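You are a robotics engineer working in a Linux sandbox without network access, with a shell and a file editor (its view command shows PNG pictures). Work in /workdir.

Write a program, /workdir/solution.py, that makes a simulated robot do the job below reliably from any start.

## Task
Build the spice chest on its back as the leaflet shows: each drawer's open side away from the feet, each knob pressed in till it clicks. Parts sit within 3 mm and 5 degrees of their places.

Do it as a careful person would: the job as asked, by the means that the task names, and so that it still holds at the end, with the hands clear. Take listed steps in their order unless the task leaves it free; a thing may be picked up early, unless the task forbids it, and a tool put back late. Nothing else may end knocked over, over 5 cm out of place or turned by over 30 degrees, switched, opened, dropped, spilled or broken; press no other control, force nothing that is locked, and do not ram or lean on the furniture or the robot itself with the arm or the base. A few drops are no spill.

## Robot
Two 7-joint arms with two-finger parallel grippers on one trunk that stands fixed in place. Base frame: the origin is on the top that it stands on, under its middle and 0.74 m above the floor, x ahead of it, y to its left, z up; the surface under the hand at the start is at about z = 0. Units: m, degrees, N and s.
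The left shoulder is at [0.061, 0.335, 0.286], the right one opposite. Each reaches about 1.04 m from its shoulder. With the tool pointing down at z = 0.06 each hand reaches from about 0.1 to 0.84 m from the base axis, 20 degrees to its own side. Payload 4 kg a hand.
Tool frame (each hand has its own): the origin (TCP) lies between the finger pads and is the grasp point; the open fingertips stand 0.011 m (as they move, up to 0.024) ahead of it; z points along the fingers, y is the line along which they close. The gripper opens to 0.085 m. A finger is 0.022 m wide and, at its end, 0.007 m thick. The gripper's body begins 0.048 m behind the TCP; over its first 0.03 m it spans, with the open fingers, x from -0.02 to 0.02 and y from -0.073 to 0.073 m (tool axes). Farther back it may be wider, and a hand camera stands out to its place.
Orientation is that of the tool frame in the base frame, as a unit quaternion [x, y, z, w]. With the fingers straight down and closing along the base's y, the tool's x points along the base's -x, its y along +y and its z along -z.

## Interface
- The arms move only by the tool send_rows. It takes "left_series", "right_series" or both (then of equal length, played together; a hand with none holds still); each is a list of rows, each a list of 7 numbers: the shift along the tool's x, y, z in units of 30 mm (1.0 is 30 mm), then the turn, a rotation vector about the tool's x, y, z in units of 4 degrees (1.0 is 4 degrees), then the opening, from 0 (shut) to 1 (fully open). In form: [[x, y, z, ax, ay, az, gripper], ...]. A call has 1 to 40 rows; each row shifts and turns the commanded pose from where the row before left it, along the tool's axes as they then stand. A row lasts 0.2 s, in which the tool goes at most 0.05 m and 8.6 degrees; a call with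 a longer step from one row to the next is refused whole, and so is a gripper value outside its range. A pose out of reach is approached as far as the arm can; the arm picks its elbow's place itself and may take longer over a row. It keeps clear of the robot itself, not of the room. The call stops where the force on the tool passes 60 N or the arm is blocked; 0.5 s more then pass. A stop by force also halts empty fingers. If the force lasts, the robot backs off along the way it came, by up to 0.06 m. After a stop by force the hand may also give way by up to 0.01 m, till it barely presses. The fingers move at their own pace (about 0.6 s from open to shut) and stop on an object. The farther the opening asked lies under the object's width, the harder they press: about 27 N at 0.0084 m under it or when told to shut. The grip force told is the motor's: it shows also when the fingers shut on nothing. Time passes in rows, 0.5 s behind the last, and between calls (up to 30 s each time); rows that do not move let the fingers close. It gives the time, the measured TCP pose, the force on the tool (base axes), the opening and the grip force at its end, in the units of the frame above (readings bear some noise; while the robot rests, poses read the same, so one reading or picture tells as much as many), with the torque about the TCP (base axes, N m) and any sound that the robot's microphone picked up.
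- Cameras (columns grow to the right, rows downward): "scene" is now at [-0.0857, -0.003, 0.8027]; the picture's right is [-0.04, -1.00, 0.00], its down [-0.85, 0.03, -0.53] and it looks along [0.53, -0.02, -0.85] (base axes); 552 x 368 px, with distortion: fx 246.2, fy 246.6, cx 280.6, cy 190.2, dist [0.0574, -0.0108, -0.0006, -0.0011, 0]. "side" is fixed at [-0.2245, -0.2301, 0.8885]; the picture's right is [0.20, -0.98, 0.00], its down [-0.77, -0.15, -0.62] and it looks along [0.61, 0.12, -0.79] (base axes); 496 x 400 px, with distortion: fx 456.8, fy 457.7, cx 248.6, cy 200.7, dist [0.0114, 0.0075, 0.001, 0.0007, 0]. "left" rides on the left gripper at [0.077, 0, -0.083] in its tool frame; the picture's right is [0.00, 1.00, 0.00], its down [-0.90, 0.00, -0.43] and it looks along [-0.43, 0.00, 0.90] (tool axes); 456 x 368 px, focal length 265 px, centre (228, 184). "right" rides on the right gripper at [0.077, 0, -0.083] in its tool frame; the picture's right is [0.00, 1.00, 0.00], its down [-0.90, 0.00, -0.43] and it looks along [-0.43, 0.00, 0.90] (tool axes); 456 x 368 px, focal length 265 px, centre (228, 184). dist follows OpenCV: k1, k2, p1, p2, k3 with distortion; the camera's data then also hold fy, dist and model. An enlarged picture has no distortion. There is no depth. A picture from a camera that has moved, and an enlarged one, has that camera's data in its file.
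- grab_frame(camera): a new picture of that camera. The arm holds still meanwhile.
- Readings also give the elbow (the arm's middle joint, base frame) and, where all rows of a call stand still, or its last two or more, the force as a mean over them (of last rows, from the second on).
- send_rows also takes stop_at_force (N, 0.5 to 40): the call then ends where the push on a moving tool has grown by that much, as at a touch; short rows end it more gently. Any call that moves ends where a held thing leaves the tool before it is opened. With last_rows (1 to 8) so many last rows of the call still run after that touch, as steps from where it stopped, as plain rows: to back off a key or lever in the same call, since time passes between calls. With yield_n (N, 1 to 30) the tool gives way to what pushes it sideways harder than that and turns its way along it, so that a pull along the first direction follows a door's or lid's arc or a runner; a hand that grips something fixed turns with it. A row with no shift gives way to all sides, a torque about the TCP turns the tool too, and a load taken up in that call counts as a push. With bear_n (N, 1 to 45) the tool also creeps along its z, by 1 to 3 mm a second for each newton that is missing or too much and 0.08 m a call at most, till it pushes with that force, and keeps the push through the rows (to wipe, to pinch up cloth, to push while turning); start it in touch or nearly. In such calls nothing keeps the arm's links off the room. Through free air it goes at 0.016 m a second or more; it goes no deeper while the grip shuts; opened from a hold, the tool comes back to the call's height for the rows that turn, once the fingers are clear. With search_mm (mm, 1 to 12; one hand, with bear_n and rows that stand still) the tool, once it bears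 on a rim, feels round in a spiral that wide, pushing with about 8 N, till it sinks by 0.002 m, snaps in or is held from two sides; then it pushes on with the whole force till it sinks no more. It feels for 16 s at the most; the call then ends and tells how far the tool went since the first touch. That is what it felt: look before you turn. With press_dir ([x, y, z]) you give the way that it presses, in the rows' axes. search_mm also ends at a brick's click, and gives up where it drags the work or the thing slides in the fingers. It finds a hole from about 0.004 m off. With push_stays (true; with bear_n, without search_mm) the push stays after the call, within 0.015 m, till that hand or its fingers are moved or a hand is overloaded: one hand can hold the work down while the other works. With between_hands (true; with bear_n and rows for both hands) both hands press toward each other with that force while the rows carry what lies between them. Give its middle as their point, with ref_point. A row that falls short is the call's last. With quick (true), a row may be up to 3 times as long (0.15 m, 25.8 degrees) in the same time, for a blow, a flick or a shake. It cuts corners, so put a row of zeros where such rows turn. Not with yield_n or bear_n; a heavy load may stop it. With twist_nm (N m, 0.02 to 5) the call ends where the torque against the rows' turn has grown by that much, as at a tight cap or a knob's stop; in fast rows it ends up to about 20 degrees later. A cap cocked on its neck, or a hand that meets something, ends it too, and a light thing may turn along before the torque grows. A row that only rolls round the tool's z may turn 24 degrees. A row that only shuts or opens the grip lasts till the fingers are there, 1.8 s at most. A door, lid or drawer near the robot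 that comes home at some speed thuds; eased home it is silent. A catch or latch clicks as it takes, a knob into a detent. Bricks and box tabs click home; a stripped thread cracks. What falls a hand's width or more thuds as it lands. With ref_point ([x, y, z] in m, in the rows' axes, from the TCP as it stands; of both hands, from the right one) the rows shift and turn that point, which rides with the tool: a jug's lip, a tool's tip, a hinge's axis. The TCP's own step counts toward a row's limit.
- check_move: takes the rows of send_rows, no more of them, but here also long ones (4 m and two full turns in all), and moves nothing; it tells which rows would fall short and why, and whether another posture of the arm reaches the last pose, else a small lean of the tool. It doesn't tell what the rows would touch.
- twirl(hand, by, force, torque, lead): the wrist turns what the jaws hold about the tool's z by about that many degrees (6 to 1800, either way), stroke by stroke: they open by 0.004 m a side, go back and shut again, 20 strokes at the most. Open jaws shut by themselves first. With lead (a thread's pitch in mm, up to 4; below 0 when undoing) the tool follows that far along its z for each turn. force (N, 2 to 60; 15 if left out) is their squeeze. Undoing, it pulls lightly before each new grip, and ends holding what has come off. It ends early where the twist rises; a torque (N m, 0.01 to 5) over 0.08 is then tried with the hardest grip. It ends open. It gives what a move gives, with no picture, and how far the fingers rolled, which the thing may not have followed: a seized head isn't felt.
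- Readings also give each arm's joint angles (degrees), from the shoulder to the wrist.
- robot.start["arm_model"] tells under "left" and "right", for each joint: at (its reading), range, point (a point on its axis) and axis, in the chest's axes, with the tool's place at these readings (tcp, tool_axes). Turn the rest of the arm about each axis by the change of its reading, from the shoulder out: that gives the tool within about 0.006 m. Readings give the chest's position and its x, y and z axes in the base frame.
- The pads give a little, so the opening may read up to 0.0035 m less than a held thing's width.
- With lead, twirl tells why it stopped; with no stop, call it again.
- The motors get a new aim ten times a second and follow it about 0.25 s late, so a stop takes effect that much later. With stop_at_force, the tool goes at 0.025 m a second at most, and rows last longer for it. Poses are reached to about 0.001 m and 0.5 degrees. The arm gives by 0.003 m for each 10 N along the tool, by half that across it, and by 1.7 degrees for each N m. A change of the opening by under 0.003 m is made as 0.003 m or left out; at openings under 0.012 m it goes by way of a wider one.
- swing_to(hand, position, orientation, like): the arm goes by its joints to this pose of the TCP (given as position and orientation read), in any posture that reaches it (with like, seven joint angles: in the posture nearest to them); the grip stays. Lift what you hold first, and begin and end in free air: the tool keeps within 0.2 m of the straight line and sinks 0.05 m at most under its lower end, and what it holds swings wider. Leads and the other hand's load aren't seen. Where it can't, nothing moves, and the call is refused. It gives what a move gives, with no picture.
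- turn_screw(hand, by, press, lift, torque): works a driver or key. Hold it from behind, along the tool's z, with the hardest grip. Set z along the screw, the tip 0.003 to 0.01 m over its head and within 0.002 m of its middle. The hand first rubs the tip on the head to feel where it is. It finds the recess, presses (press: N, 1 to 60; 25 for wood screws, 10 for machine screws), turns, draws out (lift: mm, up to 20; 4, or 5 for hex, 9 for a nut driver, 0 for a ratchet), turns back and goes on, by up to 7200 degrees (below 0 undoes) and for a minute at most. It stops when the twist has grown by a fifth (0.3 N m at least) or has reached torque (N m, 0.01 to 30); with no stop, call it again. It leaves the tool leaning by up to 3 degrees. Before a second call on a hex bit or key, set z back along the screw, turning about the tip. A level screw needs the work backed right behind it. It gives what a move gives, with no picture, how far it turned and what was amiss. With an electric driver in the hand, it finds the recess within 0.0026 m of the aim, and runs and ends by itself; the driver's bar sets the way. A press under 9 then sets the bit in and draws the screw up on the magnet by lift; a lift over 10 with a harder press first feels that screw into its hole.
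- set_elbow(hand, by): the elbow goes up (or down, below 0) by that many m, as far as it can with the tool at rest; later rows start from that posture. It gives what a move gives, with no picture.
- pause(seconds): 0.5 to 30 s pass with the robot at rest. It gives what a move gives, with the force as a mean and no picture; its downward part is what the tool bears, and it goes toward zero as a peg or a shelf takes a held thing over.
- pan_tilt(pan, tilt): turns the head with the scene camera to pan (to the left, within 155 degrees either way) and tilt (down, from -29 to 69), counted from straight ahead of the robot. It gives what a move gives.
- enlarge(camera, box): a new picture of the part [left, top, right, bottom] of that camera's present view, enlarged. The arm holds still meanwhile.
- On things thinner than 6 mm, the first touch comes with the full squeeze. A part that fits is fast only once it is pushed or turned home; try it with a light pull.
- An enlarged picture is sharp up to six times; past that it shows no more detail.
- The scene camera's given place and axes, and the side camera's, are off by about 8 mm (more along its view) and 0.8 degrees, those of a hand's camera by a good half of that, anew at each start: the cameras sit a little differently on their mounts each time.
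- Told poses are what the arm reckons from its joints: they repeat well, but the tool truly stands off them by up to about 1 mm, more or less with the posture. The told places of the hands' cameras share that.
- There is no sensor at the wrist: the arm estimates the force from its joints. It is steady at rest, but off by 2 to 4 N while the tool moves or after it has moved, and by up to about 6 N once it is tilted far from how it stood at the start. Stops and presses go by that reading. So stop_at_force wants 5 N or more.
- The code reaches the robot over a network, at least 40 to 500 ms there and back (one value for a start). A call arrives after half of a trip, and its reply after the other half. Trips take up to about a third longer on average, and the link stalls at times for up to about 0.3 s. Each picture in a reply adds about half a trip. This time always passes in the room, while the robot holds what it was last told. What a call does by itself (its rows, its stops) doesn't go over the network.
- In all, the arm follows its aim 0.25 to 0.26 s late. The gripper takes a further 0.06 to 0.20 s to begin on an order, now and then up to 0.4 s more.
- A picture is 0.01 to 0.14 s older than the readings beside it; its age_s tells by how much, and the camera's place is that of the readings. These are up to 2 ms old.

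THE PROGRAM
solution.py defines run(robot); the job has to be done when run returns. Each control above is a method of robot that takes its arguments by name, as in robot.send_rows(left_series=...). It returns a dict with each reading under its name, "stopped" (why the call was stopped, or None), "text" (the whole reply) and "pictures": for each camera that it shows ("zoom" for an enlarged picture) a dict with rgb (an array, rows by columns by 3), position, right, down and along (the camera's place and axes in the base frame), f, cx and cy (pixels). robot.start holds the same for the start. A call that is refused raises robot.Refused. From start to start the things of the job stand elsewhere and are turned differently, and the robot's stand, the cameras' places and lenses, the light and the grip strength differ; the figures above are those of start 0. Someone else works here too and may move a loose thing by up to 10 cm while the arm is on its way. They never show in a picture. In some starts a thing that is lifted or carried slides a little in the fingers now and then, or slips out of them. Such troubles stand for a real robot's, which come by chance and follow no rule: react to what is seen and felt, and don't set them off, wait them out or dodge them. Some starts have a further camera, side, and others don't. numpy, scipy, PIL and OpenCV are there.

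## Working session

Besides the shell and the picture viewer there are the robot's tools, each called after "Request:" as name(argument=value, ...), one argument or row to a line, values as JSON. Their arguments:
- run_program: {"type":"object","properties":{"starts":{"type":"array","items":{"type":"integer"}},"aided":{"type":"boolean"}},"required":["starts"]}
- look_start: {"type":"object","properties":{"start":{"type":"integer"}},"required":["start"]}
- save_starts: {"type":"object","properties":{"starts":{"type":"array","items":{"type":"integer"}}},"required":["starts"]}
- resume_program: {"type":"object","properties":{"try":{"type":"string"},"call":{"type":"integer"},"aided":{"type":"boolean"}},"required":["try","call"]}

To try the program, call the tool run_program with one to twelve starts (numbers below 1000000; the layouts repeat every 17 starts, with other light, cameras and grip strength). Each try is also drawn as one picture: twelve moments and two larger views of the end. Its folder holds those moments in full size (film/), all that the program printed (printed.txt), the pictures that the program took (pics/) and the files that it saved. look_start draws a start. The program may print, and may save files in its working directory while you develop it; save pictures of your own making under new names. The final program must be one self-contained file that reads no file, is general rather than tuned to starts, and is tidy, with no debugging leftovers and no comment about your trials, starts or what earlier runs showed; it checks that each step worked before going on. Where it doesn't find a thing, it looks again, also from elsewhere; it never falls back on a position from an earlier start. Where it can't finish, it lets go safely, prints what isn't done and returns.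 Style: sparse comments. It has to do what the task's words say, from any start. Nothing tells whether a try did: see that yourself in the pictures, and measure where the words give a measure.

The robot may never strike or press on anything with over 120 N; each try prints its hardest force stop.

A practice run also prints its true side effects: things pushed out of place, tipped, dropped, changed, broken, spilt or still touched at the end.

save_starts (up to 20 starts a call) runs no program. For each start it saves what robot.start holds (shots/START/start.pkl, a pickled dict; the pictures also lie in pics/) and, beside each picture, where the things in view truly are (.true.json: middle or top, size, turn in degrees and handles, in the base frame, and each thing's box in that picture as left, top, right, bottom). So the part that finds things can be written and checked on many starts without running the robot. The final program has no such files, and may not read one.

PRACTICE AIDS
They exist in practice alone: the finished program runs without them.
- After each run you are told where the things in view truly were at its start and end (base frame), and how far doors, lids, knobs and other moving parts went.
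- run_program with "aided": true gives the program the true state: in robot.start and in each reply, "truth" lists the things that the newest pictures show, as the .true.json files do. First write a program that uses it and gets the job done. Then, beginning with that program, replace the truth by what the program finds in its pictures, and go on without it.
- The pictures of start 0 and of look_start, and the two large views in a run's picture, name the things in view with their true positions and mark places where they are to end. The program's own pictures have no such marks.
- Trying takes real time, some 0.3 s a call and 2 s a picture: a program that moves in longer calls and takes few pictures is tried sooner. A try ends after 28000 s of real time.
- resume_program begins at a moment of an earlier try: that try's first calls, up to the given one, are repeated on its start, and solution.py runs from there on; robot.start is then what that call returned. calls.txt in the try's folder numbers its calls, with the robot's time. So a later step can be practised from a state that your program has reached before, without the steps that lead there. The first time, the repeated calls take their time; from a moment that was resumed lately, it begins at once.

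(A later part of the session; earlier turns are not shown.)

```bash
cd /workdir && cat src/c_arm.py src/e_rig.py
```

```text
# ---------------------------------------------------------------- the arms

FULL_OPENING = 0.085
CAMERA = rigid(np.array([[0, 1, 0], [-0.9018, 0, -0.4322], [-0.4322, 0, 0.9018]]).T, (0.077, 0, -0.083))
MAST = np.array([(-0.012 - 0.09 * z, 0, z, 0.057) for z in np.arange(0.03, 0.9, 0.05)])
BODY_SPHERES = [(0, -0.015, -0.07, 0.024), (0, 0.015, -0.07, 0.024), (0, 0, -0.115, 0.043), (0, 0, -0.16, 0.042),
                (0, 0, -0.2, 0.042), (0, 0, -0.25, 0.046), (0, 0, -0.305, 0.052), (-0.042, 0, -0.1, 0.024),
                (0.082, 0, -0.098, 0.022), (0.055, 0, -0.112, 0.012), (0.06, -0.028, -0.152, 0.026),
                (0.06, 0.028, -0.152, 0.026)]


def fingertip(opening):
    """How far the fingertips stand ahead of the TCP."""
    return np.sqrt(0.0571 ** 2 - (opening / 2 - 0.0055) ** 2) - 0.0328


def hand_spheres(opening):
    """Rows of x, y, z, radius and the wanted room, in the tool frame."""
    tip, y = fingertip(opening), opening / 2
    finger = [(x, y + 0.0035, tip - back, 0.0035, 0.002) for x in (-0.008, 0.008) for back in (0.003, 0.013, 0.025)]
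    finger += [(0, y + 0.0035, tip - 0.003, 0.0035, 0.002), (0, y + 0.0065, tip - 0.014, 0.007, 0.002),
               (0, y + 0.0065, tip - 0.028, 0.008, 0.002), (0, y + 0.008, tip - 0.049, 0.016, 0.003),
               (0, y + 0.02, tip - 0.057, 0.014, 0.003), (0, y / 2 + 0.036, -0.056, 0.016, 0.004),
               (0, 0.056, -0.076, 0.017, 0.004)]
    finger = np.array(finger)
    return np.vstack([finger, finger * (1, -1, 1, 1, 1), np.c_[BODY_SPHERES, np.full(len(BODY_SPHERES), 0.008)]])


def finger_boxes(opening):
    tip, y = fingertip(opening), opening / 2
    parts = [((-0.0115, y, tip - 0.038), (0.0115, y + 0.014, tip + 0.001)),
             ((-0.02, y - 0.002, -0.055), (0.02, y + 0.032, tip - 0.037)),
             ((-0.02, min(y, 0.02), -0.062), (0.02, 0.075, tip - 0.055)), ((-0.02, 0, -0.08), (0.022, 0.04, -0.046))]
    return [Box.between(np.multiply(a, (1, s, 1)), np.multiply(b, (1, s, 1))) for a, b in parts for s in (-1, 1)]


class Arm:
    """One arm's kinematics, for many postures at a time, and its present state."""

    def __init__(self, name, start):
        self.name, self.side = name, 1 if name == 'left' else -1
        model = start['arm_model'][name]
        chest = rigid(np.array(start['chest axes']).T, start['chest position'])
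        self.zero = np.radians(model['at'])
        self.limits = np.radians(np.array(model['range']) + (6, -6))
        self.limits[[3, 5, 6]] = np.radians([(14, 142), (14, 114), (-163, 163)])
        self.pivots = apply(chest, model['point'])
        self.axes = unit(np.array(model['axis']) @ chest[:3, :3].T)
        self.rest = chest @ rigid(Rotation.from_matrix(np.array(model['tool_axes']).T).as_matrix(), model['tcp'])
        self.twists = np.zeros((7, 4, 4))
        for X, axis, pivot in zip(self.twists, self.axes, self.pivots):
            X[:3, :3], X[:3, 3] = np.cross(np.eye(3), axis), np.cross(pivot, axis)
        self.base = self.pivots[0] * (1, 1, 0)
        self.column = np.array([(*self.base[:2], z, 0.051) for z in np.arange(0.02, 0.33, 0.03)])
        self.read(start)
        self.aim, self.origin, self.grip = self.T, self.q, FULL_OPENING
        self.held, self.hold = None, None
        self.caution = 1.0
        self.parking = self.solve([shift(0.12, 0.67 * self.side, 0.37) @ facing(-100 * self.side)])[0][0]

    def read(self, reply):
        self.T = rigid(Rotation.from_quat(reply[self.name + '_orientation']).as_matrix(), reply[self.name + '_position'])
        self.q = np.radians(reply[self.name + '_joint angles'])
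        self.opening = reply[self.name + '_opening']
        self.force = np.array(reply[self.name + '_force'])

    def forward(self, Q):
        G = np.tile(np.eye(4), (len(Q), 1, 1))
        pivots, axes = [], []
        for X, axis, pivot, angle in zip(self.twists, self.axes, self.pivots, (Q - self.zero).T[:, :, None, None]):
            pivots.append(G[:, :3, :3] @ pivot + G[:, :3, 3])
            axes.append(G[:, :3, :3] @ axis)
            G = G @ (np.eye(4) + np.sin(angle) * X + (1 - np.cos(angle)) * (X @ X))
        return G @ self.rest, np.stack(pivots, 1), np.stack(axes, 1)

    def solve(self, targets, swivel=0.0, seed=None):
        """Elbow-up postures for the targets with joint 3 at swivel (or near seed), and which are usable."""
        targets = np.array(targets)
        wrist = targets[:, :3, 3] - 0.31 * targets[:, :3, 2] - self.base
        Q = np.tile([0, 0.4, 0, 1.6, 0, 1.2, 0] if seed is None else seed, (len(targets), 1))
        if seed is None:
            Q[:, 2] = swivel
            Q[:, 0] = np.arctan2(wrist[:, 1], wrist[:, 0]) * self.axes[0, 2] + 0.6 * Q[:, 2]
            T, _, axes = self.forward(Q)
            x, want = T[:, :3, 0], targets[:, :3, 0]
            Q[:, 6] = np.arctan2((np.cross(x, want) * axes[:, 6]).sum(1), (x * want).sum(1))
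        for _ in range(22):
            T, pivots, axes = self.forward(Q)
            turn = Rotation.from_matrix(targets[:, :3, :3] @ T[:, :3, :3].transpose(0, 2, 1)).as_rotvec()
            error = np.c_[targets[:, :3, 3] - T[:, :3, 3], 0.3 * turn]
            if abs(error).max() < 1e-4:
                break
            J = np.concatenate([np.cross(axes, T[:, None, :3, 3] - pivots), 0.3 * axes], 2)
            J[:, 2] *= seed is not None
            step = (J @ np.linalg.solve(J.transpose(0, 2, 1) @ J + 1e-4 * np.eye(6), error[..., None]))[..., 0]
            Q += step / np.maximum(abs(step).max(1, keepdims=True) / 0.4, 1)
        reached = abs(error).max(1) < 5e-4
        if seed is not None:
            return Q, reached
        Q = (Q + np.pi) % (2 * np.pi) - np.pi
        return Q, reached & ((Q > self.limits[:, 0]) & (Q < self.limits[:, 1])).all(1)

    def allows(self, Q, *ends):
        """For each posture, whether the shoulder, elbow and wrist are bent within their range or that of the ends."""
        low, high = np.min([self.limits[:, 0], *ends], axis=0), np.max([self.limits[:, 1], *ends], axis=0)
        return ((Q > low - 0.01) & (Q < high + 0.01))[:, 1::2].all(1)

    def links(self, pivots):
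        """Spheres along the upper arm and the forearm."""
        share = np.linspace(0.15, 1, 7)[:, None]
        spans = [pivots[:, a, None] * (1 - share) + pivots[:, b, None] * share for a, b in ((1, 3), (3, 5))]
        return np.concatenate(spans, 1), np.r_[np.full(7, 0.058), np.linspace(0.052, 0.044, 7)]

    def spheres(self, q, with_hand=True):
        T, pivots, _ = self.forward(q[None])
        centres, radii = self.links(pivots)
        parts = [self.column, np.c_[centres[0], radii + 0.008]]
        if with_hand:
            hand = hand_spheres(self.opening)
            parts.append(np.c_[apply(T[0], hand[:, :3]), hand[:, 3] + (0.002 if self.held else 0.008)])
        return np.vstack(parts)

    def load(self):
        """Points on what the hand holds, in the tool frame."""
        return np.zeros((0, 3)) if self.held is None else apply(self.hold, self.held.shape.skin())

    def lowest(self, Q):
        """How low the hand and its load get in these postures."""
        spheres = np.vstack([hand_spheres(self.opening)[:, :4], np.pad(self.load(), ((0, 0), (0, 1)))])
        rows = self.forward(Q)[0][:, 2]
        return (rows[:, :3] @ spheres[:, :3].T + rows[:, 3:] - spheres[:, 3]).min()

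    def room(self, Q, opening, boxes, others, load=None, margin=0.0):
        """For each posture, the least distance to anything beyond the room wanted; below 0 is too close."""
        T, pivots, _ = self.forward(Q)
        hand = hand_spheres(opening)
        fingers = len(hand) - len(BODY_SPHERES)
        if load is not None:
            hand = np.vstack([hand, np.c_[load, np.tile((0, 0.012), (len(load), 1))]])
        links, radii = self.links(pivots)
        on_hand = np.einsum('nij,mj->nmi', T[:, :3, :3], hand[:, :3]) + T[:, None, :3, 3]
        X = np.concatenate([on_hand, links], 1)
        size = np.r_[hand[:, 3] + hand[:, 4] * self.caution, radii + 0.02]
        least = (X[..., 2] - size)[:, fingers:].min(1)
        low, high = X.min((0, 1)) - 0.12, X.max((0, 1)) + 0.12
        for box in boxes:
            corners = box.corners()
            if (corners.min(0) < high).all() and (corners.max(0) > low).all():
                least = np.minimum(least, (box.distance(X) - size - margin * (np.arange(len(size)) < len(hand))).min(1))
        for spheres, count in ((np.vstack([others, MAST]), len(size)), (self.column, len(hand))):
            squares = (X[:, :count] ** 2).sum(2)[..., None] + (spheres[:, :3] ** 2).sum(1)
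            d = np.sqrt(np.maximum(squares - 2 * X[:, :count] @ spheres[:, :3].T, 0))
            least = np.minimum(least, (d - spheres[:, 3] - size[:count, None]).min((1, 2)))
        d = norm(on_hand[:, :, None] - links[:, None, :5], axis=3) - radii[:5] - size[:len(hand), None]
        return np.minimum(least, d.min((1, 2)))



# ---------------------------------------------------------------- moving and looking

SWIVELS = np.radians((0, 35, -35))
SIGHT = np.array([-np.sin(np.radians(17.6)), 0, np.cos(np.radians(17.6))])
TALLEST = 0.094
ANYTHING = Box.between((-0.5, -0.9, 0), (1.2, 0.9, TALLEST))


def viewpoints(target, distances, leans, yaws=range(0, 360, 30)):
    """Tool poses whose camera sees the target along yaw, the sight line leaning from plumb by lean."""
    return [shift(*target) @ facing(yaw, lean - 17.6) @ shift(*-(CAMERA[:3, 3] + SIGHT * distance))
            for distance in distances for lean in leans for yaw in yaws]


def effort(q0, q1):
    return norm((q1 - q0) * (1, 1, 1, 1, 1, 1, 0.5))


def strain(q):
    """How awkward a posture is: a swivelled elbow, a straight or much turned wrist, a stretched arm."""
    return abs(q[2]) + max(abs(q[4]) - 0.8, 0) + 4 * max(0.55 - q[5], 0) + 2 * max(0.5 - q[3], 0) + max(abs(q[0]) - 2, 0)


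class Rig:
    """The robot among the things that it knows of."""

    def __init__(self, robot):
        self.robot = robot
        self.arms = [Arm(name, robot.start) for name in ('left', 'right')]
        self.cameras = {name: Camera(name, robot.start['pictures'][name]) for name in ('left', 'right', 'scene')}
        self.things, self.lost, self.doubted = [], [], []
        self.unknown = [Box.between((0.1, -0.8, 0), (1.2, 0.9, 0.28))]
        self.busy = self.arms[0]
        self.heard = ''

    def call(self, control, **arguments):
        try:
            reply = getattr(self.robot, control)(**arguments)
        except self.robot.Refused as refusal:
            raise NoWay(f'the robot refused: {refusal}') from None
        self.heard += str(reply.get('heard', ''))
        for arm in self.arms:
            arm.read(reply)
        for arm in self.arms:
            if arm.held:
                arm.held.T = arm.T @ arm.hold
                told = arm.name + '_series' in arguments and 'left the tool' in (reply['stopped'] or '')
                if told or arm.opening < 0.004:
                    thing, arm.held, arm.aim = arm.held, None, arm.T
                    self.forget(thing)
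                    raise Trouble(f'a {thing.shape.name} slipped out of the {arm.name} hand')
        return reply

    def forget(self, thing):
        self.things.remove(thing)
        self.lost.append(thing)

    def other(self, arm):
        return self.arms[arm is self.arms[0]]

    def boxes(self, *left_out):
        left_out += tuple(arm.held for arm in self.arms)
        return [box for thing in self.things if thing not in left_out for box in thing.boxes()]

    def follow(self, arm, poses, rest=0, **options):
        """Sends the tool through the poses, and returns the reply."""
        poses = list(poses)
        poses += (poses[-1:] or [arm.aim]) * rest
        while poses:
            rows, poses = [], line(arm.aim, poses[0], 0.045, 8.3) + poses[1:]
            for T in poses[:40]:
                step = untwist(inv(arm.aim) @ T)
                rows.append(np.r_[step[:3] / 0.03, np.degrees(step[3:]) / 4, arm.grip / FULL_OPENING].tolist())
                arm.aim = T
            reply = self.call('send_rows', **{arm.name + '_series': rows}, **options)
            distance, angle = gap(arm.aim, arm.T)
            astray = reply['stopped'] or distance > 0.0015 or angle > 0.8
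            arm.aim = arm.T if astray else blend(arm.aim, arm.T, 0.35)
            poses = [] if reply['stopped'] else poses[40:]
        return reply

    def move(self, arm, T):
        """A straight move through free air."""
        for _ in range(3):
            reply = self.follow(arm, line(arm.aim, T, 0.02), rest=1)
            distance, angle = gap(arm.T, T)
            if reply['stopped']:
                raise Trouble(f'the {arm.name} arm was stopped: {reply["stopped"]}')
            if distance < 0.002 and angle < 1:
                return
        if distance > 0.003 or angle > 1.5:
            raise Trouble(f'the {arm.name} arm fell short')

    def centre(self, arm, T, point):
        """Moves to T, and on by the arm's least steps till this point of the tool is as near its place as can be."""
        self.move(arm, T)
        for _ in range(5):
            turn = np.degrees(Rotation.from_matrix(T[:3, :3] @ arm.T[:3, :3].T).as_rotvec())
            miss = (apply(T, point) - apply(arm.T, point)) * (1, 1, 0)
            turn, miss = np.sign(turn) * (abs(turn) > 0.38) * 0.5, np.sign(miss) * (abs(miss) > 0.00062) * 0.001
            if not turn.any() and not miss.any():
                break
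            turned = twist(np.r_[0, 0, 0, np.radians(turn)])[:3, :3] @ arm.aim[:3, :3]
            self.follow(arm, [rigid(turned, arm.aim[:3, 3] + miss * (not turn.any()))], rest=1)
        self.log('near', _, (apply(T, point) - apply(arm.T, point)) * 1000, untwist(inv(T) @ arm.T)[3:] * 57)

    def sink(self, arm, z, force, step=0.004):
        """Lowers the tool to the height z, or till it touches."""
        return self.feel(arm, raised(arm.aim, z - arm.aim[2, 3]), force, step)

    def feel(self, arm, T, force=8.0, step=0.004):
        """A slow straight move that ends at a touch; returns the reply."""
        return self.follow(arm, line(arm.aim, T, step), stop_at_force=force)

    def open(self, arm, opening):
        arm.grip = float(np.clip(opening, 0, FULL_OPENING))
        return self.follow(arm, [], rest=2)

    def room(self, arm, Q, opening, left_out=(), load=None, parked=True, margin=0.0):
        """The other arm counts as parked, if so asked, unless it holds something."""
        other = self.other(arm)
        boxes = self.boxes(*left_out) + self.unknown + (other.held.boxes() if other.held else [])
        boxes += [EASEL_BERTH.moved(thing.T) for thing in self.things if thing.shape is EASEL]
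        spheres = other.spheres(other.parking if parked and not other.held else other.q)
        return arm.room(Q, opening, boxes, spheres, load, margin)

    def postures(self, arm, options, opening, left_out=(), load=None):
        """For each option, a list of poses: joint angles that pass through them with room, or None."""
        options = np.array(options)
        found = [None] * len(options)
        for swivel in SWIVELS:
            wanted = np.array([i for i, Q in enumerate(found) if Q is None])
            if len(wanted):
                Q, usable = arm.solve(options[wanted].reshape(-1, 4, 4), swivel)
                Q = Q.reshape(len(wanted), -1, 7)
                usable = usable.reshape(len(wanted), -1).all(1) & (abs(np.diff(Q, axis=1)) < 0.9).all((1, 2))
                if usable.any():
                    room = self.room(arm, Q[usable].reshape(-1, 7), opening, left_out, load)
                    usable[usable] = room.reshape(usable.sum(), -1).min(1) > 0
                for i, path in zip(wanted[usable], Q[usable]):
                    found[i] = path
        return found

    def exits(self, arm, q, room):
        """Straight, free ways up from the posture q, each as its postures and their heights; the plumb one first."""
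        T = arm.forward(q[None])[0][0]
        least, exits = min(room(q[None])[0], 0) - 0.001, []
        for way in [(0, 0, 1), -T[:3, 2]] + [apply(spin('z', yaw), (0.4, 0, 1)) for yaw in range(0, 360, 60)]:
            shifts = np.arange(0, 0.5, 0.0125)[:, None] * unit(np.array(way, float))
            Q, free = arm.solve([shift(*each) @ T for each in shifts], seed=q)
            count = max(np.argmin(np.r_[free & arm.allows(Q, q) & (room(Q) > least), False]), 1)
            exits.append((Q[:count], T[2, 3] + shifts[:count, 2]))
            if exits[-1][1][-1] > 0.45:
                break
        return exits

    def route(self, arm, q, opening):
        """The lowest way to the posture q: up, across by the joints, and down; as postures."""
        room = lambda Q, margin=0.0: self.room(arm, Q, opening, load=arm.load(), parked=False, margin=margin)
        ends = [self.exits(arm, each, room) for each in (arm.q, q)]
        least = min(room(np.array([arm.q, q])).min(), 0) - 0.001
        lower, upper = sorted(exits[0][1][0] for exits in ends)
        heights = np.r_[lower, np.arange(lower + 0.03, upper, 0.04), np.arange(upper, max(upper, 0.45) + 0.06, 0.025)]
        tries = list(itertools.product((0.025, 0.008), np.outer((0, 0.25, 0.5), (0, -1, 0, 0.3, 0, 0.7, 0)), heights))
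        bows = np.random.default_rng(0).normal(size=(60, 7)) * (0.6, 0.3, 0, 0.4, 0.2, 0.3, 0.4)
        for margin, bow, height in tries + list(itertools.product([0.015], bows, (0.2, 0.3, 0.42))):
            best = [max(exits, key=lambda each: min(each[1][-1], height)) for exits in ends]
            up, down = (Q[:np.searchsorted(levels, height - 1e-6) + 1] for Q, levels in best)
            share = np.linspace(0, 1, int((abs(down[-1] - up[-1]) + 2 * abs(bow)).max() / 0.03) + 2)[:, None]
            across = up[-1] * (1 - share) + down[-1] * share + np.sin(np.pi * share) * bow
            if arm.allows(across, arm.q).all() and arm.lowest(across) > TALLEST + 0.012:
                if room(across, margin).min() > least:
                    return np.vstack([up[1:], across]), down[::-1]
        return None, None

    def sweep(self, arm, Q):
        """Takes the tool along these postures, a stretch at a time; whether it kept to them."""
        poses = list(arm.forward(Q)[0])
        rows, last = [], arm.aim
        for T, following in zip(poses, poses[1:] + [None]):
            if following is None or max(np.divide(gap(last, following), (0.03, 7))) > 1:
                rows += line(last, T, 0.04, 8)
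                last = T
        for stretch in np.array_split(np.array(rows), len(rows) // 16 + 1):
            reply = self.follow(arm, stretch, rest=1)
            self.log('swept', arm, gap(arm.T, stretch[-1]), Q[-1], reply['text'], reply['stopped'])
            if reply['stopped'] and 'near the robot' not in reply['stopped']:
                raise Trouble(f'the {arm.name} arm was stopped: {reply["stopped"]}')
            if reply['stopped'] or gap(arm.T, stretch[-1])[0] > 0.008:
                return False
        return True

    def travel(self, arm, q, opening=None, alone=False):
        """Goes round all known things to the posture q; the other arm makes way first, unless it holds something."""
        if not alone and not self.other(arm).held:
            self.park(self.other(arm))
            self.busy = arm
        if opening is not None:
            arm.grip = opening
        origin, opening = arm.q, arm.opening if opening is None else opening
        for _ in range(3):
            across, down = self.route(arm, q, opening)
            self.log('route', arm, across is not None, q)
            if across is None:
                self.back_out(arm)
            elif self.sweep(arm, across):
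                if abs(arm.q - down[0]).max() > np.radians(18):
                    self.straighten(arm, down[0])
                if len(down) == 1 or self.sweep(arm, down):
                    arm.origin = origin
                    return
        raise NoWay(f'the {arm.name} arm finds no way')

    def rise(self, arm, by):
        """Takes the hand up along the freest straight way."""
        height, room = arm.T[2, 3] + by, lambda Q: self.room(arm, Q, arm.opening, load=arm.load(), parked=False)
        Q, levels = max(self.exits(arm, arm.q, room), key=lambda each: min(each[1][-1], height))
        if by > 0:
            self.sweep(arm, Q[:np.searchsorted(levels, height) + 1])

    def back_out(self, arm):
        """Takes an arm that is hemmed in up, or back toward where it came from."""
        if arm.T[2, 3] < 0.2:
            return self.move(arm, raised(arm.T, 0.06))
        across, _ = self.route(arm, arm.origin, arm.opening)
        if across is not None:
            self.sweep(arm, across)

    def straighten(self, arm, q):
        """Brings the elbow and the wrist back to the planned posture."""
        T = arm.forward(q[None])[0][0]
        room = self.room(arm, np.linspace(arm.q, q, 9), arm.opening, load=arm.load(), parked=False)
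        if room.min() > min(room[0], room[-1], 0) - 0.004:
            with contextlib.suppress(NoWay):
                self.call('swing_to', hand=arm.name, position=T[:3, 3].tolist(), like=np.degrees(q).tolist(),
                          orientation=Rotation.from_matrix(T[:3, :3]).as_quat().tolist())
                arm.aim = arm.T

    def park(self, arm):
        if gap(arm.T, arm.forward(arm.parking[None])[0][0])[0] > 0.02:
            self.travel(arm, arm.parking, alone=True)

    def look(self, name, around=None, zoom=5.0):
        """A picture from a camera, enlarged round the given points if there are any."""
        arm = next((arm for arm in self.arms if arm.name == name), None)
        spheres = np.vstack([MAST[:12] * (1, 1, 1, 0.48)] + [each.spheres(each.q, each is not arm) for each in self.arms])
        camera = self.cameras[name]
        if around is None and arm:
            picture = self.robot.grab_frame(camera=name)['pictures'][name]
        else:
            camera.told = arm.T @ CAMERA if arm else camera.told
            picture = self.robot.enlarge(camera=name, box=camera.frame(around, zoom))['pictures']['zoom']
        return View(picture, camera, spheres, arm and arm.opening)

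    def vantages(self, poses, arms, opening):
        """The ways to bring a hand to one of the poses: the pose's index, the arm and its posture."""
        return [(i, arm, Q[0]) for arm in (arms or self.arms) if len(poses) and not arm.held
                for i, Q in enumerate(self.postures(arm, [[T] for T in poses], opening)) if Q is not None]

    def crossing(self, arm, q):
        """A cost for reaching close past the other arm's column."""
        hand = arm.forward(q[None])[0][0, :2, 3]
        return 80 * max(0.2 - norm(np.linspace(arm.base[:2], hand, 20) - self.other(arm).base[:2], axis=1).min(), 0)

    def toil(self, arm, q):
        return effort(arm.q, q) + 2 * strain(q) + self.crossing(arm, q) / 2 + (arm is not self.busy)

    def visit(self, poses, arms=None, opening=FULL_OPENING, penalties=None):
        """Brings a hand to the handiest of the poses; returns its arm, or None if all are out of reach."""
        penalties = np.zeros(len(poses)) if penalties is None else penalties
        choices = sorted(self.vantages(poses, arms, opening), key=lambda way: self.toil(*way[1:]) + penalties[way[0]])
        for _, arm, q in choices[:3]:
            with contextlib.suppress(NoWay):
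                self.travel(arm, q, opening)
                return arm
```

```bash
cd /workdir && cat src/f_search.py src/g_survey.py
```

```text
# ---------------------------------------------------------------- searching for a part that may lie in any way

FREE = (0.004, 0.004, 0.004, 0.08, 0.08, 0.08)
BEARINGS = 16
CHANCE = np.random.default_rng(0)


class Clues:
    """What a view shows beside the known things: patches of a part's colour, and edges by their bearing."""

    def __init__(self, view, colour, things):
        self.view, ends = view, apply(view.T, view.rays(2))
        depth, faces, twin = (np.full(ends.shape[:2], value) for value in (9.0, 0.0, 0.0))
        solids = [(box, thing.shape.colour) for thing in things for box in thing.boxes()]
        for n, (box, own) in enumerate(solids):
            share, face = box.cross(view.T[:3, 3], ends)
            nearer = share < depth
            depth[nearer], faces[nearer] = share[nearer], 3 * n + 1 + face[nearer]
            twin[nearer] = own != 'green'
        depth, faces, twin = map(view.spread, (depth, faces, twin))
        grown = lambda image, n: cv2.dilate(image, np.ones((n, n)))
        clear = cv2.erode(view.mask(), np.ones((5, 5))) > 0
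        self.depth = grown(depth, 3) * clear
        own = view.colour('cream') if colour == 'pale' else view.colour(colour) | view.colour('red')
        foreign = view.colour('red' if colour == 'pale' else 'cream') & ~own | view.empty()
        self.stray = own & ~foreign & (grown(twin, 7) == 0) & clear
        self.patches = self.stray - 1.5 * foreign
        self.distances = self.edge_distances(clear & (grown(faces, 5) == -grown(-faces, 5)))

    def edge_distances(self, where):
        """For each bearing and pixel, the distance to the next sharp, straight edge that runs that way."""
        angles = np.arange(BEARINGS) * np.pi / BEARINGS
        normals = np.c_[-np.sin(angles), np.cos(angles)]
        offsets = np.dstack(np.meshgrid(np.arange(-8, 9), np.arange(-8, 9)))
        kernels = [(offsets @ n) * np.exp(-(offsets ** 2).sum(2) / 32 - (offsets @ n) ** 2) for n in normals]
        steps = [norm(cv2.filter2D(self.view.image, -1, kernel / kernel[kernel > 0].sum()), axis=2) for kernel in kernels]
        strongest, distances = np.max(steps, axis=0), []
        for step, normal in zip(steps, normals):
            aside = {n: cv2.warpAffine(step, np.c_[np.eye(2), n * normal], step.shape[::-1]) for n in (-3, -1, 1, 3)}
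            edges = where & (step >= np.maximum(aside[1], aside[-1])) & (step > 0.8 * strongest)
            edges &= step - np.minimum(aside[3], aside[-3]) > max(4.0, 4 * np.median(step))
            distances.append(cv2.distanceTransform((~edges).astype(np.uint8), cv2.DIST_L2, 3))
        return np.array(distances)

    def look_up(self, poses, X):
        """For points of the posed part: pixels, their rows and columns, depths, and whether they are in sight."""
        X = apply_each(poses, X)
        depth = np.maximum(X[..., 2], 0.02)
        pixels = X[..., :2] / depth[..., None] * self.view.f + self.view.centre
        u, v = np.moveaxis(np.clip(pixels + 0.5, 0, self.view.size - 1).astype(int), -1, 0)
        inside = (u > 0) & (v > 0) & (u < self.view.size[0] - 1) & (v < self.view.size[1] - 1)
        return pixels, v, u, depth, inside & (self.depth[v, u] > depth - 0.004)

    def score(self, hull, poses, blur):
        poses = inv(self.view.T) @ poses
        eyes = -np.einsum('nji,nj->ni', poses[:, :3, :3], poses[:, :3, 3])
        turned = lambda points, normals: eyes @ normals.T - (points * normals).sum(1)
        _, v, u, depth, seen = self.look_up(poses, hull.points)
        areas = np.maximum(turned(hull.points, hull.normals), 0) * hull.areas * self.view.f ** 2 / depth ** 3
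        score = 0.04 * (areas * seen * self.patches[v, u]).sum(1)
        if len(hull.middles):
            pixels, v, u, _, seen = self.look_up(poses, hull.middles)
            along = self.look_up(poses, hull.middles + hull.spans)[0] - pixels
            bearing = np.round(np.arctan2(along[..., 1], along[..., 0]) / np.pi * BEARINGS).astype(int) % BEARINGS
            seen &= np.maximum(*[turned(hull.middles, normals) for normals in hull.flanks]) > 0
            near = 1 / (1 + (self.distances[bearing, v, u] / blur) ** 2)
            score += (norm(along, axis=2) * seen * (near - 0.3)).sum(1)
        return score


class Hull:
    """Points spread over the faces of a shape's boxes and, but for a knob, along their edges."""

    def __init__(self, shape):
        faces, edges, axes = [], [], np.eye(3)
        for box, (i, j, k) in itertools.product(shape.boxes, ((0, 1, 2), (1, 2, 0), (2, 0, 1))):
            counts = np.clip(np.ceil(box.half / (0.005 if shape is KNOB else 0.011)), 1, 6).astype(int)
            steps = [((np.arange(n) + 0.5) * 2 / n - 1) * half for n, half in zip(counts, box.half)]
            cell, out = 2 * box.half / counts, axes * box.half
            for side, a, b in itertools.product((-1, 1), steps[j], steps[k]):
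                faces.append((box.T[:3, 3] + side * out[i] + a * axes[j] + b * axes[k], side * axes[i], cell[j] * cell[k]))
            for s, t, a in itertools.product((-1, 1), (-1, 1), steps[i] if shape is not KNOB else ()):
                edges.append((box.T[:3, 3] + a * axes[i] + s * out[j] + t * out[k], cell[i] * axes[i], s * axes[j], t * axes[k]))
        self.points, self.normals, self.areas = map(np.array, zip(*faces))
        self.middles, self.spans, *self.flanks = np.reshape(edges, (-1, 4, 3)).swapaxes(0, 1)


def overlap(shape, poses, boxes):
    """How deep the posed part reaches into the top or the boxes; below 0 if it floats."""
    X = apply_each(poses, shape.skin(0.03) * (0.5, 0.5, 1) if shape is KNOB else shape.skin(0.03))
    depth = -X[..., 2].min(1)
    for box in boxes:
        near = box.distance(poses[:, :3, 3]) < norm(shape.half) * 2
        depth[near] = np.maximum(depth[near], -box.distance(X[near]).min(1, initial=1))
    return depth


def search(shape, views, things, centre, guesses=()):
    """Breeds poses of the part that fit the views ever better; returns the best few."""
    hull, clues, middle = Hull(shape), [Clues(view, shape.colour, things) for view in views], shape.bounds.T
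    boxes = [box for thing in things if thing.shape is not RACK for box in thing.boxes()]
    boxes = [box for box in boxes if box.distance(centre) < 0.25]

    def merit(poses, blur):
        total = sum(each.score(hull, poses, blur) for each in clues)
        depth = overlap(shape, poses, boxes)
        return total - len(views) * (4e4 * np.maximum(depth - 0.004, 0) + 4e3 * np.maximum(-depth - 0.025, 0))

    spots = centre * (1, 1, 0) + CHANCE.uniform((-0.17, -0.17, 0), (0.17, 0.17, 0.14), (60000, 3))
    votes = sum(each.patches[v, u] * seen for each in clues for _, v, u, _, seen in [each.look_up(inv(each.view.T)[None], spots)])[0]
    odds = np.exp(1.5 * votes - norm(spots[:, :2] - centre[:2], axis=1) / 0.1)
    spots = spots[CHANCE.choice(len(spots), 8000, p=odds / odds.sum())]
    angles = CHANCE.uniform(-180, 180, (len(spots), 3))
    for axis, share in ((1, 0.4), (2, 0.8)):
        level = CHANCE.random(len(spots)) < share
        angles[level, axis] = 90 * np.round(angles[level, axis] / 90)
    poses = rigids(Rotation.from_euler('ZXY', angles, degrees=True), spots) @ inv(middle)
    poses = np.array(list(guesses) + list(poses[np.argsort(-merit(poses, 6))[:64]]))
    for count, blur in [(len(poses), 6)] * 6 + [(32, 4)] * 8 + [(16, 2.5)] * 10 + [(6, 1.5)] * 10:
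        n = count * 40
        twists = CHANCE.normal(size=(n, 6)) * (CHANCE.random((n, 6)) < 0.35) * blur * 0.001 * np.exp(CHANCE.uniform(-1.5, 1.8, (n, 1)))
        pivots = middle[:3, 3] + CHANCE.integers(-1, 2, (n, 3)) * shape.half
        turns = Rotation.from_rotvec(twists[:, 3:] / shape.half.max() * 1.5)
        changes = rigids(turns, pivots - turns.apply(pivots) + twists[:, :3]).reshape(count, -1, 4, 4)
        changes[:, 0] = np.eye(4)
        brood = poses[:count, None] @ changes
        scores = merit(brood.reshape(-1, 4, 4), blur).reshape(count, -1)
        poses = brood[np.arange(count), scores.argmax(1)][np.argsort(-scores.max(1))]
    return poses


def emptiness(shape, T, views, boxes):
    """The share of the posed part's faces at which the views show no wood, and how many views see it."""
    hull, empty = Hull(shape), []
    X = apply(T, hull.points - 0.003 * hull.normals)
    for view in views:
        empty += list(view.sample(view.empty().astype(np.float32), view.project(X)[None])[0][view.sees(X, boxes)])
    return np.mean(empty or 0), len(empty) / len(X)


def holed(shape, T, views, boxes):
    """Above 0 where the views show a drawer's holes at this pose, below 0 where they show a plain face."""
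    angle, votes = np.linspace(0, 2 * np.pi, 12, endpoint=False), 0
    for view, x in itertools.product(views, shape.holes):
        ring, disc = (apply(T, np.c_[x + r * np.cos(angle), r * np.sin(angle), np.full(12, DEPTH)]) for r in (0.011, 0.002))
        if unit(view.T[:3, 3] - disc[0]) @ T[:3, 2] > 0.25 and view.sees(ring, boxes).all():
            around, inside = (view.sample(view.chroma()[2], view.project(X)[None]) for X in (ring, disc))
            votes += 2 if np.percentile(around, 20) - np.percentile(inside, 20) > 0.18 else -1
    return votes


def likenesses(shape, T):
    """The poses in which the part's outline is the same."""
    turns = range(0, 360, 180 if shape.half[0] > 0.05 or shape in BOARDS else 90)
    return [T @ about_middle(spin('y', turn) @ spin('z', flip)) for turn in turns for flip in (0, 180)]


def upward(shape, T, views, boxes):
    """Of the poses that look alike, the one with a drawer's front in its place, and else the most upright one."""
    if shape is KNOB:
        return T @ spin('z', heading(T[2, :2]))
    return max(likenesses(shape, T), key=lambda each: holed(shape, each, views, boxes) + 0.4 * each[2, 2])


def roam(shape, T, views, boxes):
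    """Finds an upright thing that was pushed aside."""
    steps = np.arange(-0.11, 0.111, 0.01)
    found = [settle(shape, T, views, boxes, 0.012)]
    for yaw in (0, 8, -8, 16, -16, 24, -24, 32, -32):
        if found[-1][1] < 0.7:
            poses = np.array([shift(x, y) for x in steps for y in steps]) @ T @ spin('z', yaw)
            found.append(settle(shape, sharpest(shape, poses, views, boxes, 0.007), views, boxes, 0.012))
    return max(found, key=lambda each: each[1])


# ---------------------------------------------------------------- finding the kit

QUARTERS = [Box.between((x0, y0, 0), (x1, y1, 0.09)).corners()
            for x0, x1 in ((-0.1, 0.42), (0.36, 0.95)) for y0, y1 in ((-0.45, 0.12), (0.06, 0.66))]
LOOKOUTS = [(0, -0.12), (0, 0.12), (0.2, 0.25), (0.2, -0.22), (0.15, 0.55), (0.45, 0.45), (0.45, 0.15), (0.45, -0.12),
            (0.4, -0.42), (0.75, -0.25), (0.8, 0.05), (0.72, 0.35), (0.22, 0), (0.1, -0.52), (-0.08, 0.5)]


class Surveyor(Rig):
    def begin(self):
        """Finds the carcass and the leaflet, and learns how the cameras sit on their mounts."""
        for arm in self.arms:
            self.park(arm)
        pan = self.robot.start['head pan, tilt'][0]
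        for aside, tilt in ((0, 56), (-15, 52), (15, 60)):
            self.call('pan_tilt', pan=pan + aside, tilt=tilt)
            self.call('pause', seconds=0.5)
            whole = self.look('scene')
            whole.camera.learn_tint([whole])
            easel = find_easel(whole)
            chest, share = find_carcass(whole, Plan(cell=0.004))
            if easel is not None and share > 0.6:
                break
        else:
            raise Trouble('the carcass or the leaflet is not to be seen')
        self.easel, self.chest = Thing(EASEL, easel), Thing(CARCASS, levelled(chest))
        self.things, self.lost, self.unknown = [self.easel, self.chest], [], [ANYTHING]
        close = self.look('scene', CARCASS.bounds.moved(chest).corners(0.02))
        views = [self.look('scene', corners) for corners in QUARTERS]
        for arm in self.arms[::-1]:
            views += self.circle(arm)
            for x, y in ((0.65, 0.13), (0.25, 0.15), (0.25, 0.45)) if arm.side > 0 else ((0.65, -0.12), (0.25, -0.2)):
                views += self.overlook((x, y, 0), 0.45, [arm])
        calibrate(self.chest.T, [close], FIXED)
        self.easel.T = fit(EASEL, levelled(easel), views, reach=0.012, doubt=(0.01, 0.01, 0.001, 0.005, 0.005, 0.03))[0]
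        return views

    def circle(self, arm):
        """Calibrates the hand's camera on the carcass, with the hand turned, leant and set off in several ways."""
        target = apply(self.chest.T, (0, 0, RIM))
        ways = [(-10, 0), (20, 0.08), (-10, 0), (20, -0.08)]
        options = []
        for lean, aside in ways:
            poses = [[T @ shift(y=aside)] for T in viewpoints(target, [0.25], [lean], range(0, 360, 15))]
            options.append([Q[0] for Q in self.postures(arm, poses, FULL_OPENING) if Q is not None])
        views = []
        for spread in (2.4, 1.6):
            for own, roll in zip(options, np.linspace(-spread, spread, 4) * (1 if arm.q[6] < 0 else -1)):
                misfit = lambda q: abs(q[6] - roll) + abs(q[2]) + 0.7 * all(q is not other for other in own)
                self.travel(arm, min(sum(options, []), key=misfit))
                views.append(self.look(arm.name, CARCASS.bounds.moved(self.chest.T).corners(0.025)))
            T = calibrate(self.chest.T, views)
            if T is not None:
                self.chest.T = T
                views[0].camera.learn_tint(views, self.boxes())
                return views
        raise Trouble(f'the {arm.name} camera does not make out the carcass')

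    def overlook(self, target, distance, arms=None):
        poses = viewpoints(target, [distance], [0, 15, 30, 45])
        arm = self.visit(poses, arms, penalties=np.repeat([0, 1, 2, 4], len(poses) // 4))
        return [self.look(arm.name)] if arm else []

    def face(self, thing, sides, height, steep, distance=0.23, arms=None, axis=1):
        """Brings a hand's camera before a long face of an upright thing, or an end; returns its arm, or None."""
        T, (a, b) = thing.T @ spin('z', 90 * axis - 90), thing.shape.half[[1 - axis, axis]]
        boxes, poses, penalties = self.boxes(thing), [], []
        for holder in self.arms:
            if holder.held:
                boxes += [Box(shift(*sphere[:3]), [0.75 * sphere[3]] * 3) for sphere in holder.spheres(holder.q, False)]
        for side, lean, turn in itertools.product(sides, (steep, steep - 10, steep + 15, 8 - steep), range(-45, 46, 15)):
            probes = apply(T, [(x * min(a, 0.03), side * b, height) for x in (-1, 1)])
            pose, = viewpoints(probes.mean(0), [distance], [lean], [heading(T[:3, 0]) - 90 * side * np.sign(lean) + turn])
            if not any(box.hides(apply(pose, CAMERA[:3, 3]), probes).any() for box in boxes):
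                poses.append(pose)
                penalties.append(abs(turn) / 20 + (lean != steep))
        return self.visit(poses, arms, penalties=penalties)

    def close_up(self, arm, thing):
        return self.look(arm.name, thing.shape.bounds.moved(thing.T).corners(0.012))

    def loose(self, *shapes):
        return [thing for thing in self.things if thing.shape in shapes and thing.seat is None]

    def fitted(self, *shapes):
        return [thing for thing in self.things if thing.shape in shapes and thing.seat is not None]

    def filled(self, shape, seat):
        return any(norm((thing.seat - seat)[:3, 3]) < 0.01 for thing in self.fitted(shape))

    def notice(self, views):
        """Takes note of the drawers and knobs in the views that are not yet known."""
        if sum(thing.shape in DRAWERS for thing in self.things) < 5:
            self.things += find_drawers(views, self.boxes(), Plan(cell=0.002))
        self.notice_knobs(views)

    def notice_block(self, views, centre, radius=0.25):
        old = self.loose(BLOCK)
        plan = Plan(np.r_[centre[:2] - radius, centre[:2] + radius])
        block, share = find_green(BLOCK, views, self.boxes(*old), plan)
        self.log('block', share, block and block.middle * 1000)
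        if share > (0.6 if old else 0):
            self.things = [thing for thing in self.things if thing not in old] + [block]

    def notice_knobs(self, views):
        self.things += find_knobs(views, self.boxes())[:self.missing(KNOB)]

    def missing(self, shape):
        return max(KIT[shape] - sum(thing.shape is shape for thing in self.things), 0)

    def surround(self, centre, count=5):
        """Pictures of a place from sides that lie far apart."""
        target = np.r_[centre[:2], 0.05]
        poses = viewpoints(target, [0.31], (0, 22, -22, 40, -35))
        poses = [T for T in poses if not any(box.hides(apply(T, CAMERA[:3, 3]), target) for box in self.easel.boxes())]
        ways, sights = self.vantages(poses, None, FULL_OPENING), np.array([T[:3, :3] @ SIGHT for T in poses])
        novelty, views = 1 + 3 * (-sights[:, 2] - 1), []
        for n in range(count * bool(ways)):
            i, arm, q = max(ways, key=lambda way: 9 * novelty[way[0]] - self.toil(*way[1:]))
            novelty = np.minimum(novelty if n else 0.8, norm(sights - sights[i], axis=1))
            with contextlib.suppress(NoWay):
                self.travel(arm, q, FULL_OPENING)
                views.append(self.look(arm.name))
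        return views

    def place_chest(self, T):
        self.chest.T = T
        for thing in self.things:
            if thing.seat is not None:
                thing.T = T @ thing.seat

    def retrace(self, thing, views):
        """Measures a known thing anew, and forgets a part that is gone."""
        shape, boxes = thing.shape, self.boxes(thing)
        if shape is CARCASS:
            boxes = self.boxes(thing, *[part for part in self.things if part.seat is not None])
        if emptiness(shape, thing.T, views, boxes)[1] < 0.6:
            return
        if shape is RACK:
            boards = [board for board in self.loose(*BOARDS) if not board.fallen
                      and RACK.bounds.moved(thing.T).distance(board.T[:3, 3]) < 0]
            T, share = roam(shape, thing.T, views, self.boxes(thing, *boards))
            for each in boards + [thing] if share > 0.5 else ():
                each.T = T @ inv(thing.T) @ each.T
        elif shape is CARCASS:
            T, share = roam(shape, levelled(thing.T), views, boxes)
            self.place_chest(T if share > 0.5 else thing.T)
        else:
            T, share = (fit(shape, thing.T, views, boxes, 0.004, FREE, slack=0.001) if thing.fallen
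                        else settle(shape, thing.T, views, boxes, 0.012))
            thing.T = T if share > 0.5 else thing.T
            if emptiness(shape, thing.T, views, boxes)[0] > 0.12 or share < 0.25:
                self.forget(thing)
        self.log('retrace', shape.name, share, thing in self.things)

    def seek(self, shape, views, centre):
        """Searches the views for a part that may have fallen in any way."""
        boxes = self.boxes()
        seats = [self.chest.T @ seat for each, seat in STEPS if each is shape is not KNOB]
        seats = [T for T in seats if norm(T[:2, 3] - centre[:2]) < 0.1 and not self.filled(shape, inv(self.chest.T) @ T)]
        for T in seats:
            if find_seated(shape, T, views, boxes):
                return self.things.append(Thing(shape, T))
        guesses = [raised(T, z) for T in seats for z in (0, 0.03, 0.06)]
        poses = search(shape, views, self.things, centre, guesses)
        doubt = FREE[:5] + (0.001,) if shape is KNOB else FREE
        polish = lambda starts: max((fit(shape, T, views, boxes, 0.003, doubt, slack=0.001) for T in starts),
                                    key=lambda each: each[1] - emptiness(shape, each[0], views, boxes)[0])
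        T, _ = polish([upward(shape, T, views, boxes) for T in poses[:3]])
        T, share = polish([T] + [T @ shift(*axis * step) for axis in np.eye(3)[::2] for step in (-0.014, -0.007, 0.007, 0.014)])
        empty, seen = emptiness(shape, T, views, boxes)
        self.log('seek', shape, T, share, empty, seen)
        if share > 0.55 and empty < 0.12 and seen > 0.3 and overlap(shape, T[None], boxes)[0] > -0.015:
            thing = Thing(shape, T)
            if shape is not KNOB and not thing.fallen:
                thing.T = levelled(T, FLOOR * (T[2, 3] > FLOOR / 2))
            self.things.append(thing)

    def review(self, centre, shape):
        """Looks at a place from all round for a part, and brings what is known of the things there up to date."""
        self.unknown.append(Box(flat(*centre[:2]), (0.17, 0.17, 0.19)))
        try:
            views = self.surround(centre)
        finally:
            self.unknown.pop()
        if not views:
            return
        near = [thing for thing in self.things if thing.seat is None and thing is not self.easel
                and thing.shape.bounds.moved(thing.T).distance(np.r_[centre[:2], 0.01]) < 0.15]
        self.log('review', centre, shape.name)
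        for thing in sorted(near, key=lambda each: -each.shape.half.prod() - (each.shape is RACK)):
            if thing.shape is KNOB:
                self.forget(thing)
            elif thing.shape is not BLOCK:
                self.retrace(thing, views)
        self.notice_block(views, centre)
        self.things += find_drawers(views, self.boxes(), Plan(cell=0.002)) if any(map(self.missing, DRAWERS)) else []
        for each in sorted({shape} | {thing.shape for thing in near}, key=lambda each: -norm(each.half)):
            if each is not KNOB and self.missing(each):
                self.seek(each, views, centre)
        self.notice_knobs(views)
        if shape is KNOB and self.missing(KNOB):
            self.seek(KNOB, views, centre)
        self.recognise()

    def recognise(self):
        """A part that stands just under where a lost one was last is that one, and faces the same way."""
        for old, thing, turn in itertools.product(list(self.lost), self.things, (0, 180)):
            T = thing.T @ spin('z', turn)
            if old in self.lost and old.shape is thing.shape and norm((old.middle - thing.middle)[:2]) < 0.015:
                if thing.shape is KNOB or gap(old.T, T)[1] < 20:
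                    self.lost.remove(old)
                    thing.failures = old.failures
                    if old.known and not thing.known:
                        thing.T, thing.known = T, True
        self.lost = [thing for thing in self.lost if self.missing(thing.shape)]

    def strays(self, view, shape):
        """The places of patches in the part's colour that nothing known accounts for."""
        _, _, stats, centres = cv2.connectedComponentsWithStats(Clues(view, shape.colour, self.things).stray.astype(np.uint8))
        spots = view.onto(centres, 0.02)
        areas = stats[:, 4] * (norm(spots - view.T[:3, 3], axis=1) / view.f) ** 2 / (4 * shape.half[0] * shape.half[2])
        plausible = (areas > 0.15) & (areas < 3) & (spots[:, :2] > AREA[:2]).all(1) & (spots[:, :2] < AREA[2:]).all(1)
        return list(spots[plausible])

    def hunt(self, shape, found):
        """Looks from one place after another till the test is met, first where such a part was last seen."""
        trail = [thing.middle for thing in self.lost[::-1] if thing.shape is shape]
        spots = sorted(LOOKOUTS, key=lambda spot: norm(spot - trail[0][:2])) if trail else LOOKOUTS
        leads, searched = trail[:2], []
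        for spot in spots + [None]:
            for lead in leads:
                if not found() and all(norm((lead - other)[:2]) > 0.06 for other in searched):
                    self.review(lead, shape)
                    searched.append(lead)
            if found():
                return
            views = self.overlook((*spot, 0), 0.36) if spot else []
            self.notice(views)
            leads = [lead for view in views if (trail or shape is KNOB) and not found() for lead in self.strays(view, shape)]
        raise NotFound(f'a {shape.name} is not to be found')

    def find_rack(self, views):
        """Finds the rack and tells the boards in it."""
        rack, _ = find_green(RACK, views, self.boxes(), Plan())
        for spot in [None] * 3 + LOOKOUTS:
            views = self.overlook(rack.middle if rack else (*(spot or LOOKOUTS[-3]), 0), 0.33)
            rack = find_green(RACK, views, self.boxes(), Plan())[0] if views else None
            if rack:
                boards, share = find_boards(rack.T, views, self.boxes() + rack.boxes())
                if share > 0.5:
                    self.things += [rack] + boards
                    return self.tell_shelves(rack.middle)
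        raise Trouble('the rack with its boards is not to be found')

    def tell_shelves(self, first):
        """The shelf with a plain face has a single groove; its frame is turned to face the groove."""
        shelves = sorted(self.loose(SINGLE_SHELF, DOUBLE_SHELF), key=lambda each: norm(each.middle - first))
        for steep, shelf, side in itertools.product((24, 14), [each for each in shelves if not each.fallen], (1, -1)):
            arm = self.face(shelf, [side], 0.06, steep)
            if arm:
                view, boxes = self.close_up(arm, shelf), self.boxes(shelf)
                T, share = settle(shelf.shape, levelled(shelf.T, shelf.T[2, 3]), [view], boxes, 0.006)
                depth = grooved(Thing(shelf.shape, T), side, view, boxes)
                self.log('groove', side, share, depth)
                if share > 0.6 and depth is not None and depth < 0.08:
                    for each in shelves:
                        each.shape, each.known = SINGLE_SHELF if each is shelf else DOUBLE_SHELF, True
                    shelf.T = T @ spin('z', 180 * (side > 0))
                    return
        raise Trouble('the shelves cannot be told apart')

    def tell_drawer(self, drawer):
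        """Checks the drawer's kind and turns its frame to face the open side."""
        base = self.busy.base - drawer.middle
        first = 1 if drawer.T[:3, 1] @ base > 0 else -1
        for steep, side in itertools.product((32, 50), (first, -first)):
            arm = self.face(drawer, [side], 0.04, steep)
            if arm:
                view, boxes = self.close_up(arm, drawer), self.boxes(drawer)
                kinds = [LONG_DRAWER] if drawer.shape is LONG_DRAWER else [DEEP_DRAWER, SHALLOW_DRAWER]
                fits = [(*settle(shape, levelled(drawer.T), [view], boxes), shape) for shape in kinds]
                T, share, shape = max(fits, key=lambda each: each[1])
                if share < 0.7:
                    self.forget(drawer)
                    raise Trouble(f'a {shape.name} is not where it was')
                drawer.shape, drawer.T = shape, T
                depth = hollow(drawer, side, view, boxes)
                self.log('hollow', shape.name, side, share, depth)
                if depth is not None and not 0.06 < depth < 0.15:
                    drawer.T, drawer.known = T @ spin('z', 180 * ((side > 0) != (depth > 0.1))), True
                    return
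        raise Trouble(f'the open side of a {drawer.shape.name} is not to be seen')

    def take_stock(self):
        views = self.begin()
        self.things += find_drawers(views, self.boxes(), Plan(cell=0.002))
        self.notice_block(views, np.array([0.4, 0.1]), 0.7)
        self.find_rack(views)
        spot = (self.loose(BLOCK) or self.loose(RACK))[0].middle
        close = self.surround(spot, 2)
        self.notice_block(close, spot)
        views += close
        self.notice_knobs(views)
        self.hunt(DEEP_DRAWER, lambda: len(self.loose(*DRAWERS)) >= 5)
        self.unknown = []
        corners = np.vstack([box.corners() for box in self.boxes()] + [arm.base for arm in self.arms])
        self.ground = cv2.convexHull(corners[corners[:, 2] < 0.01, :2].astype(np.float32))
```

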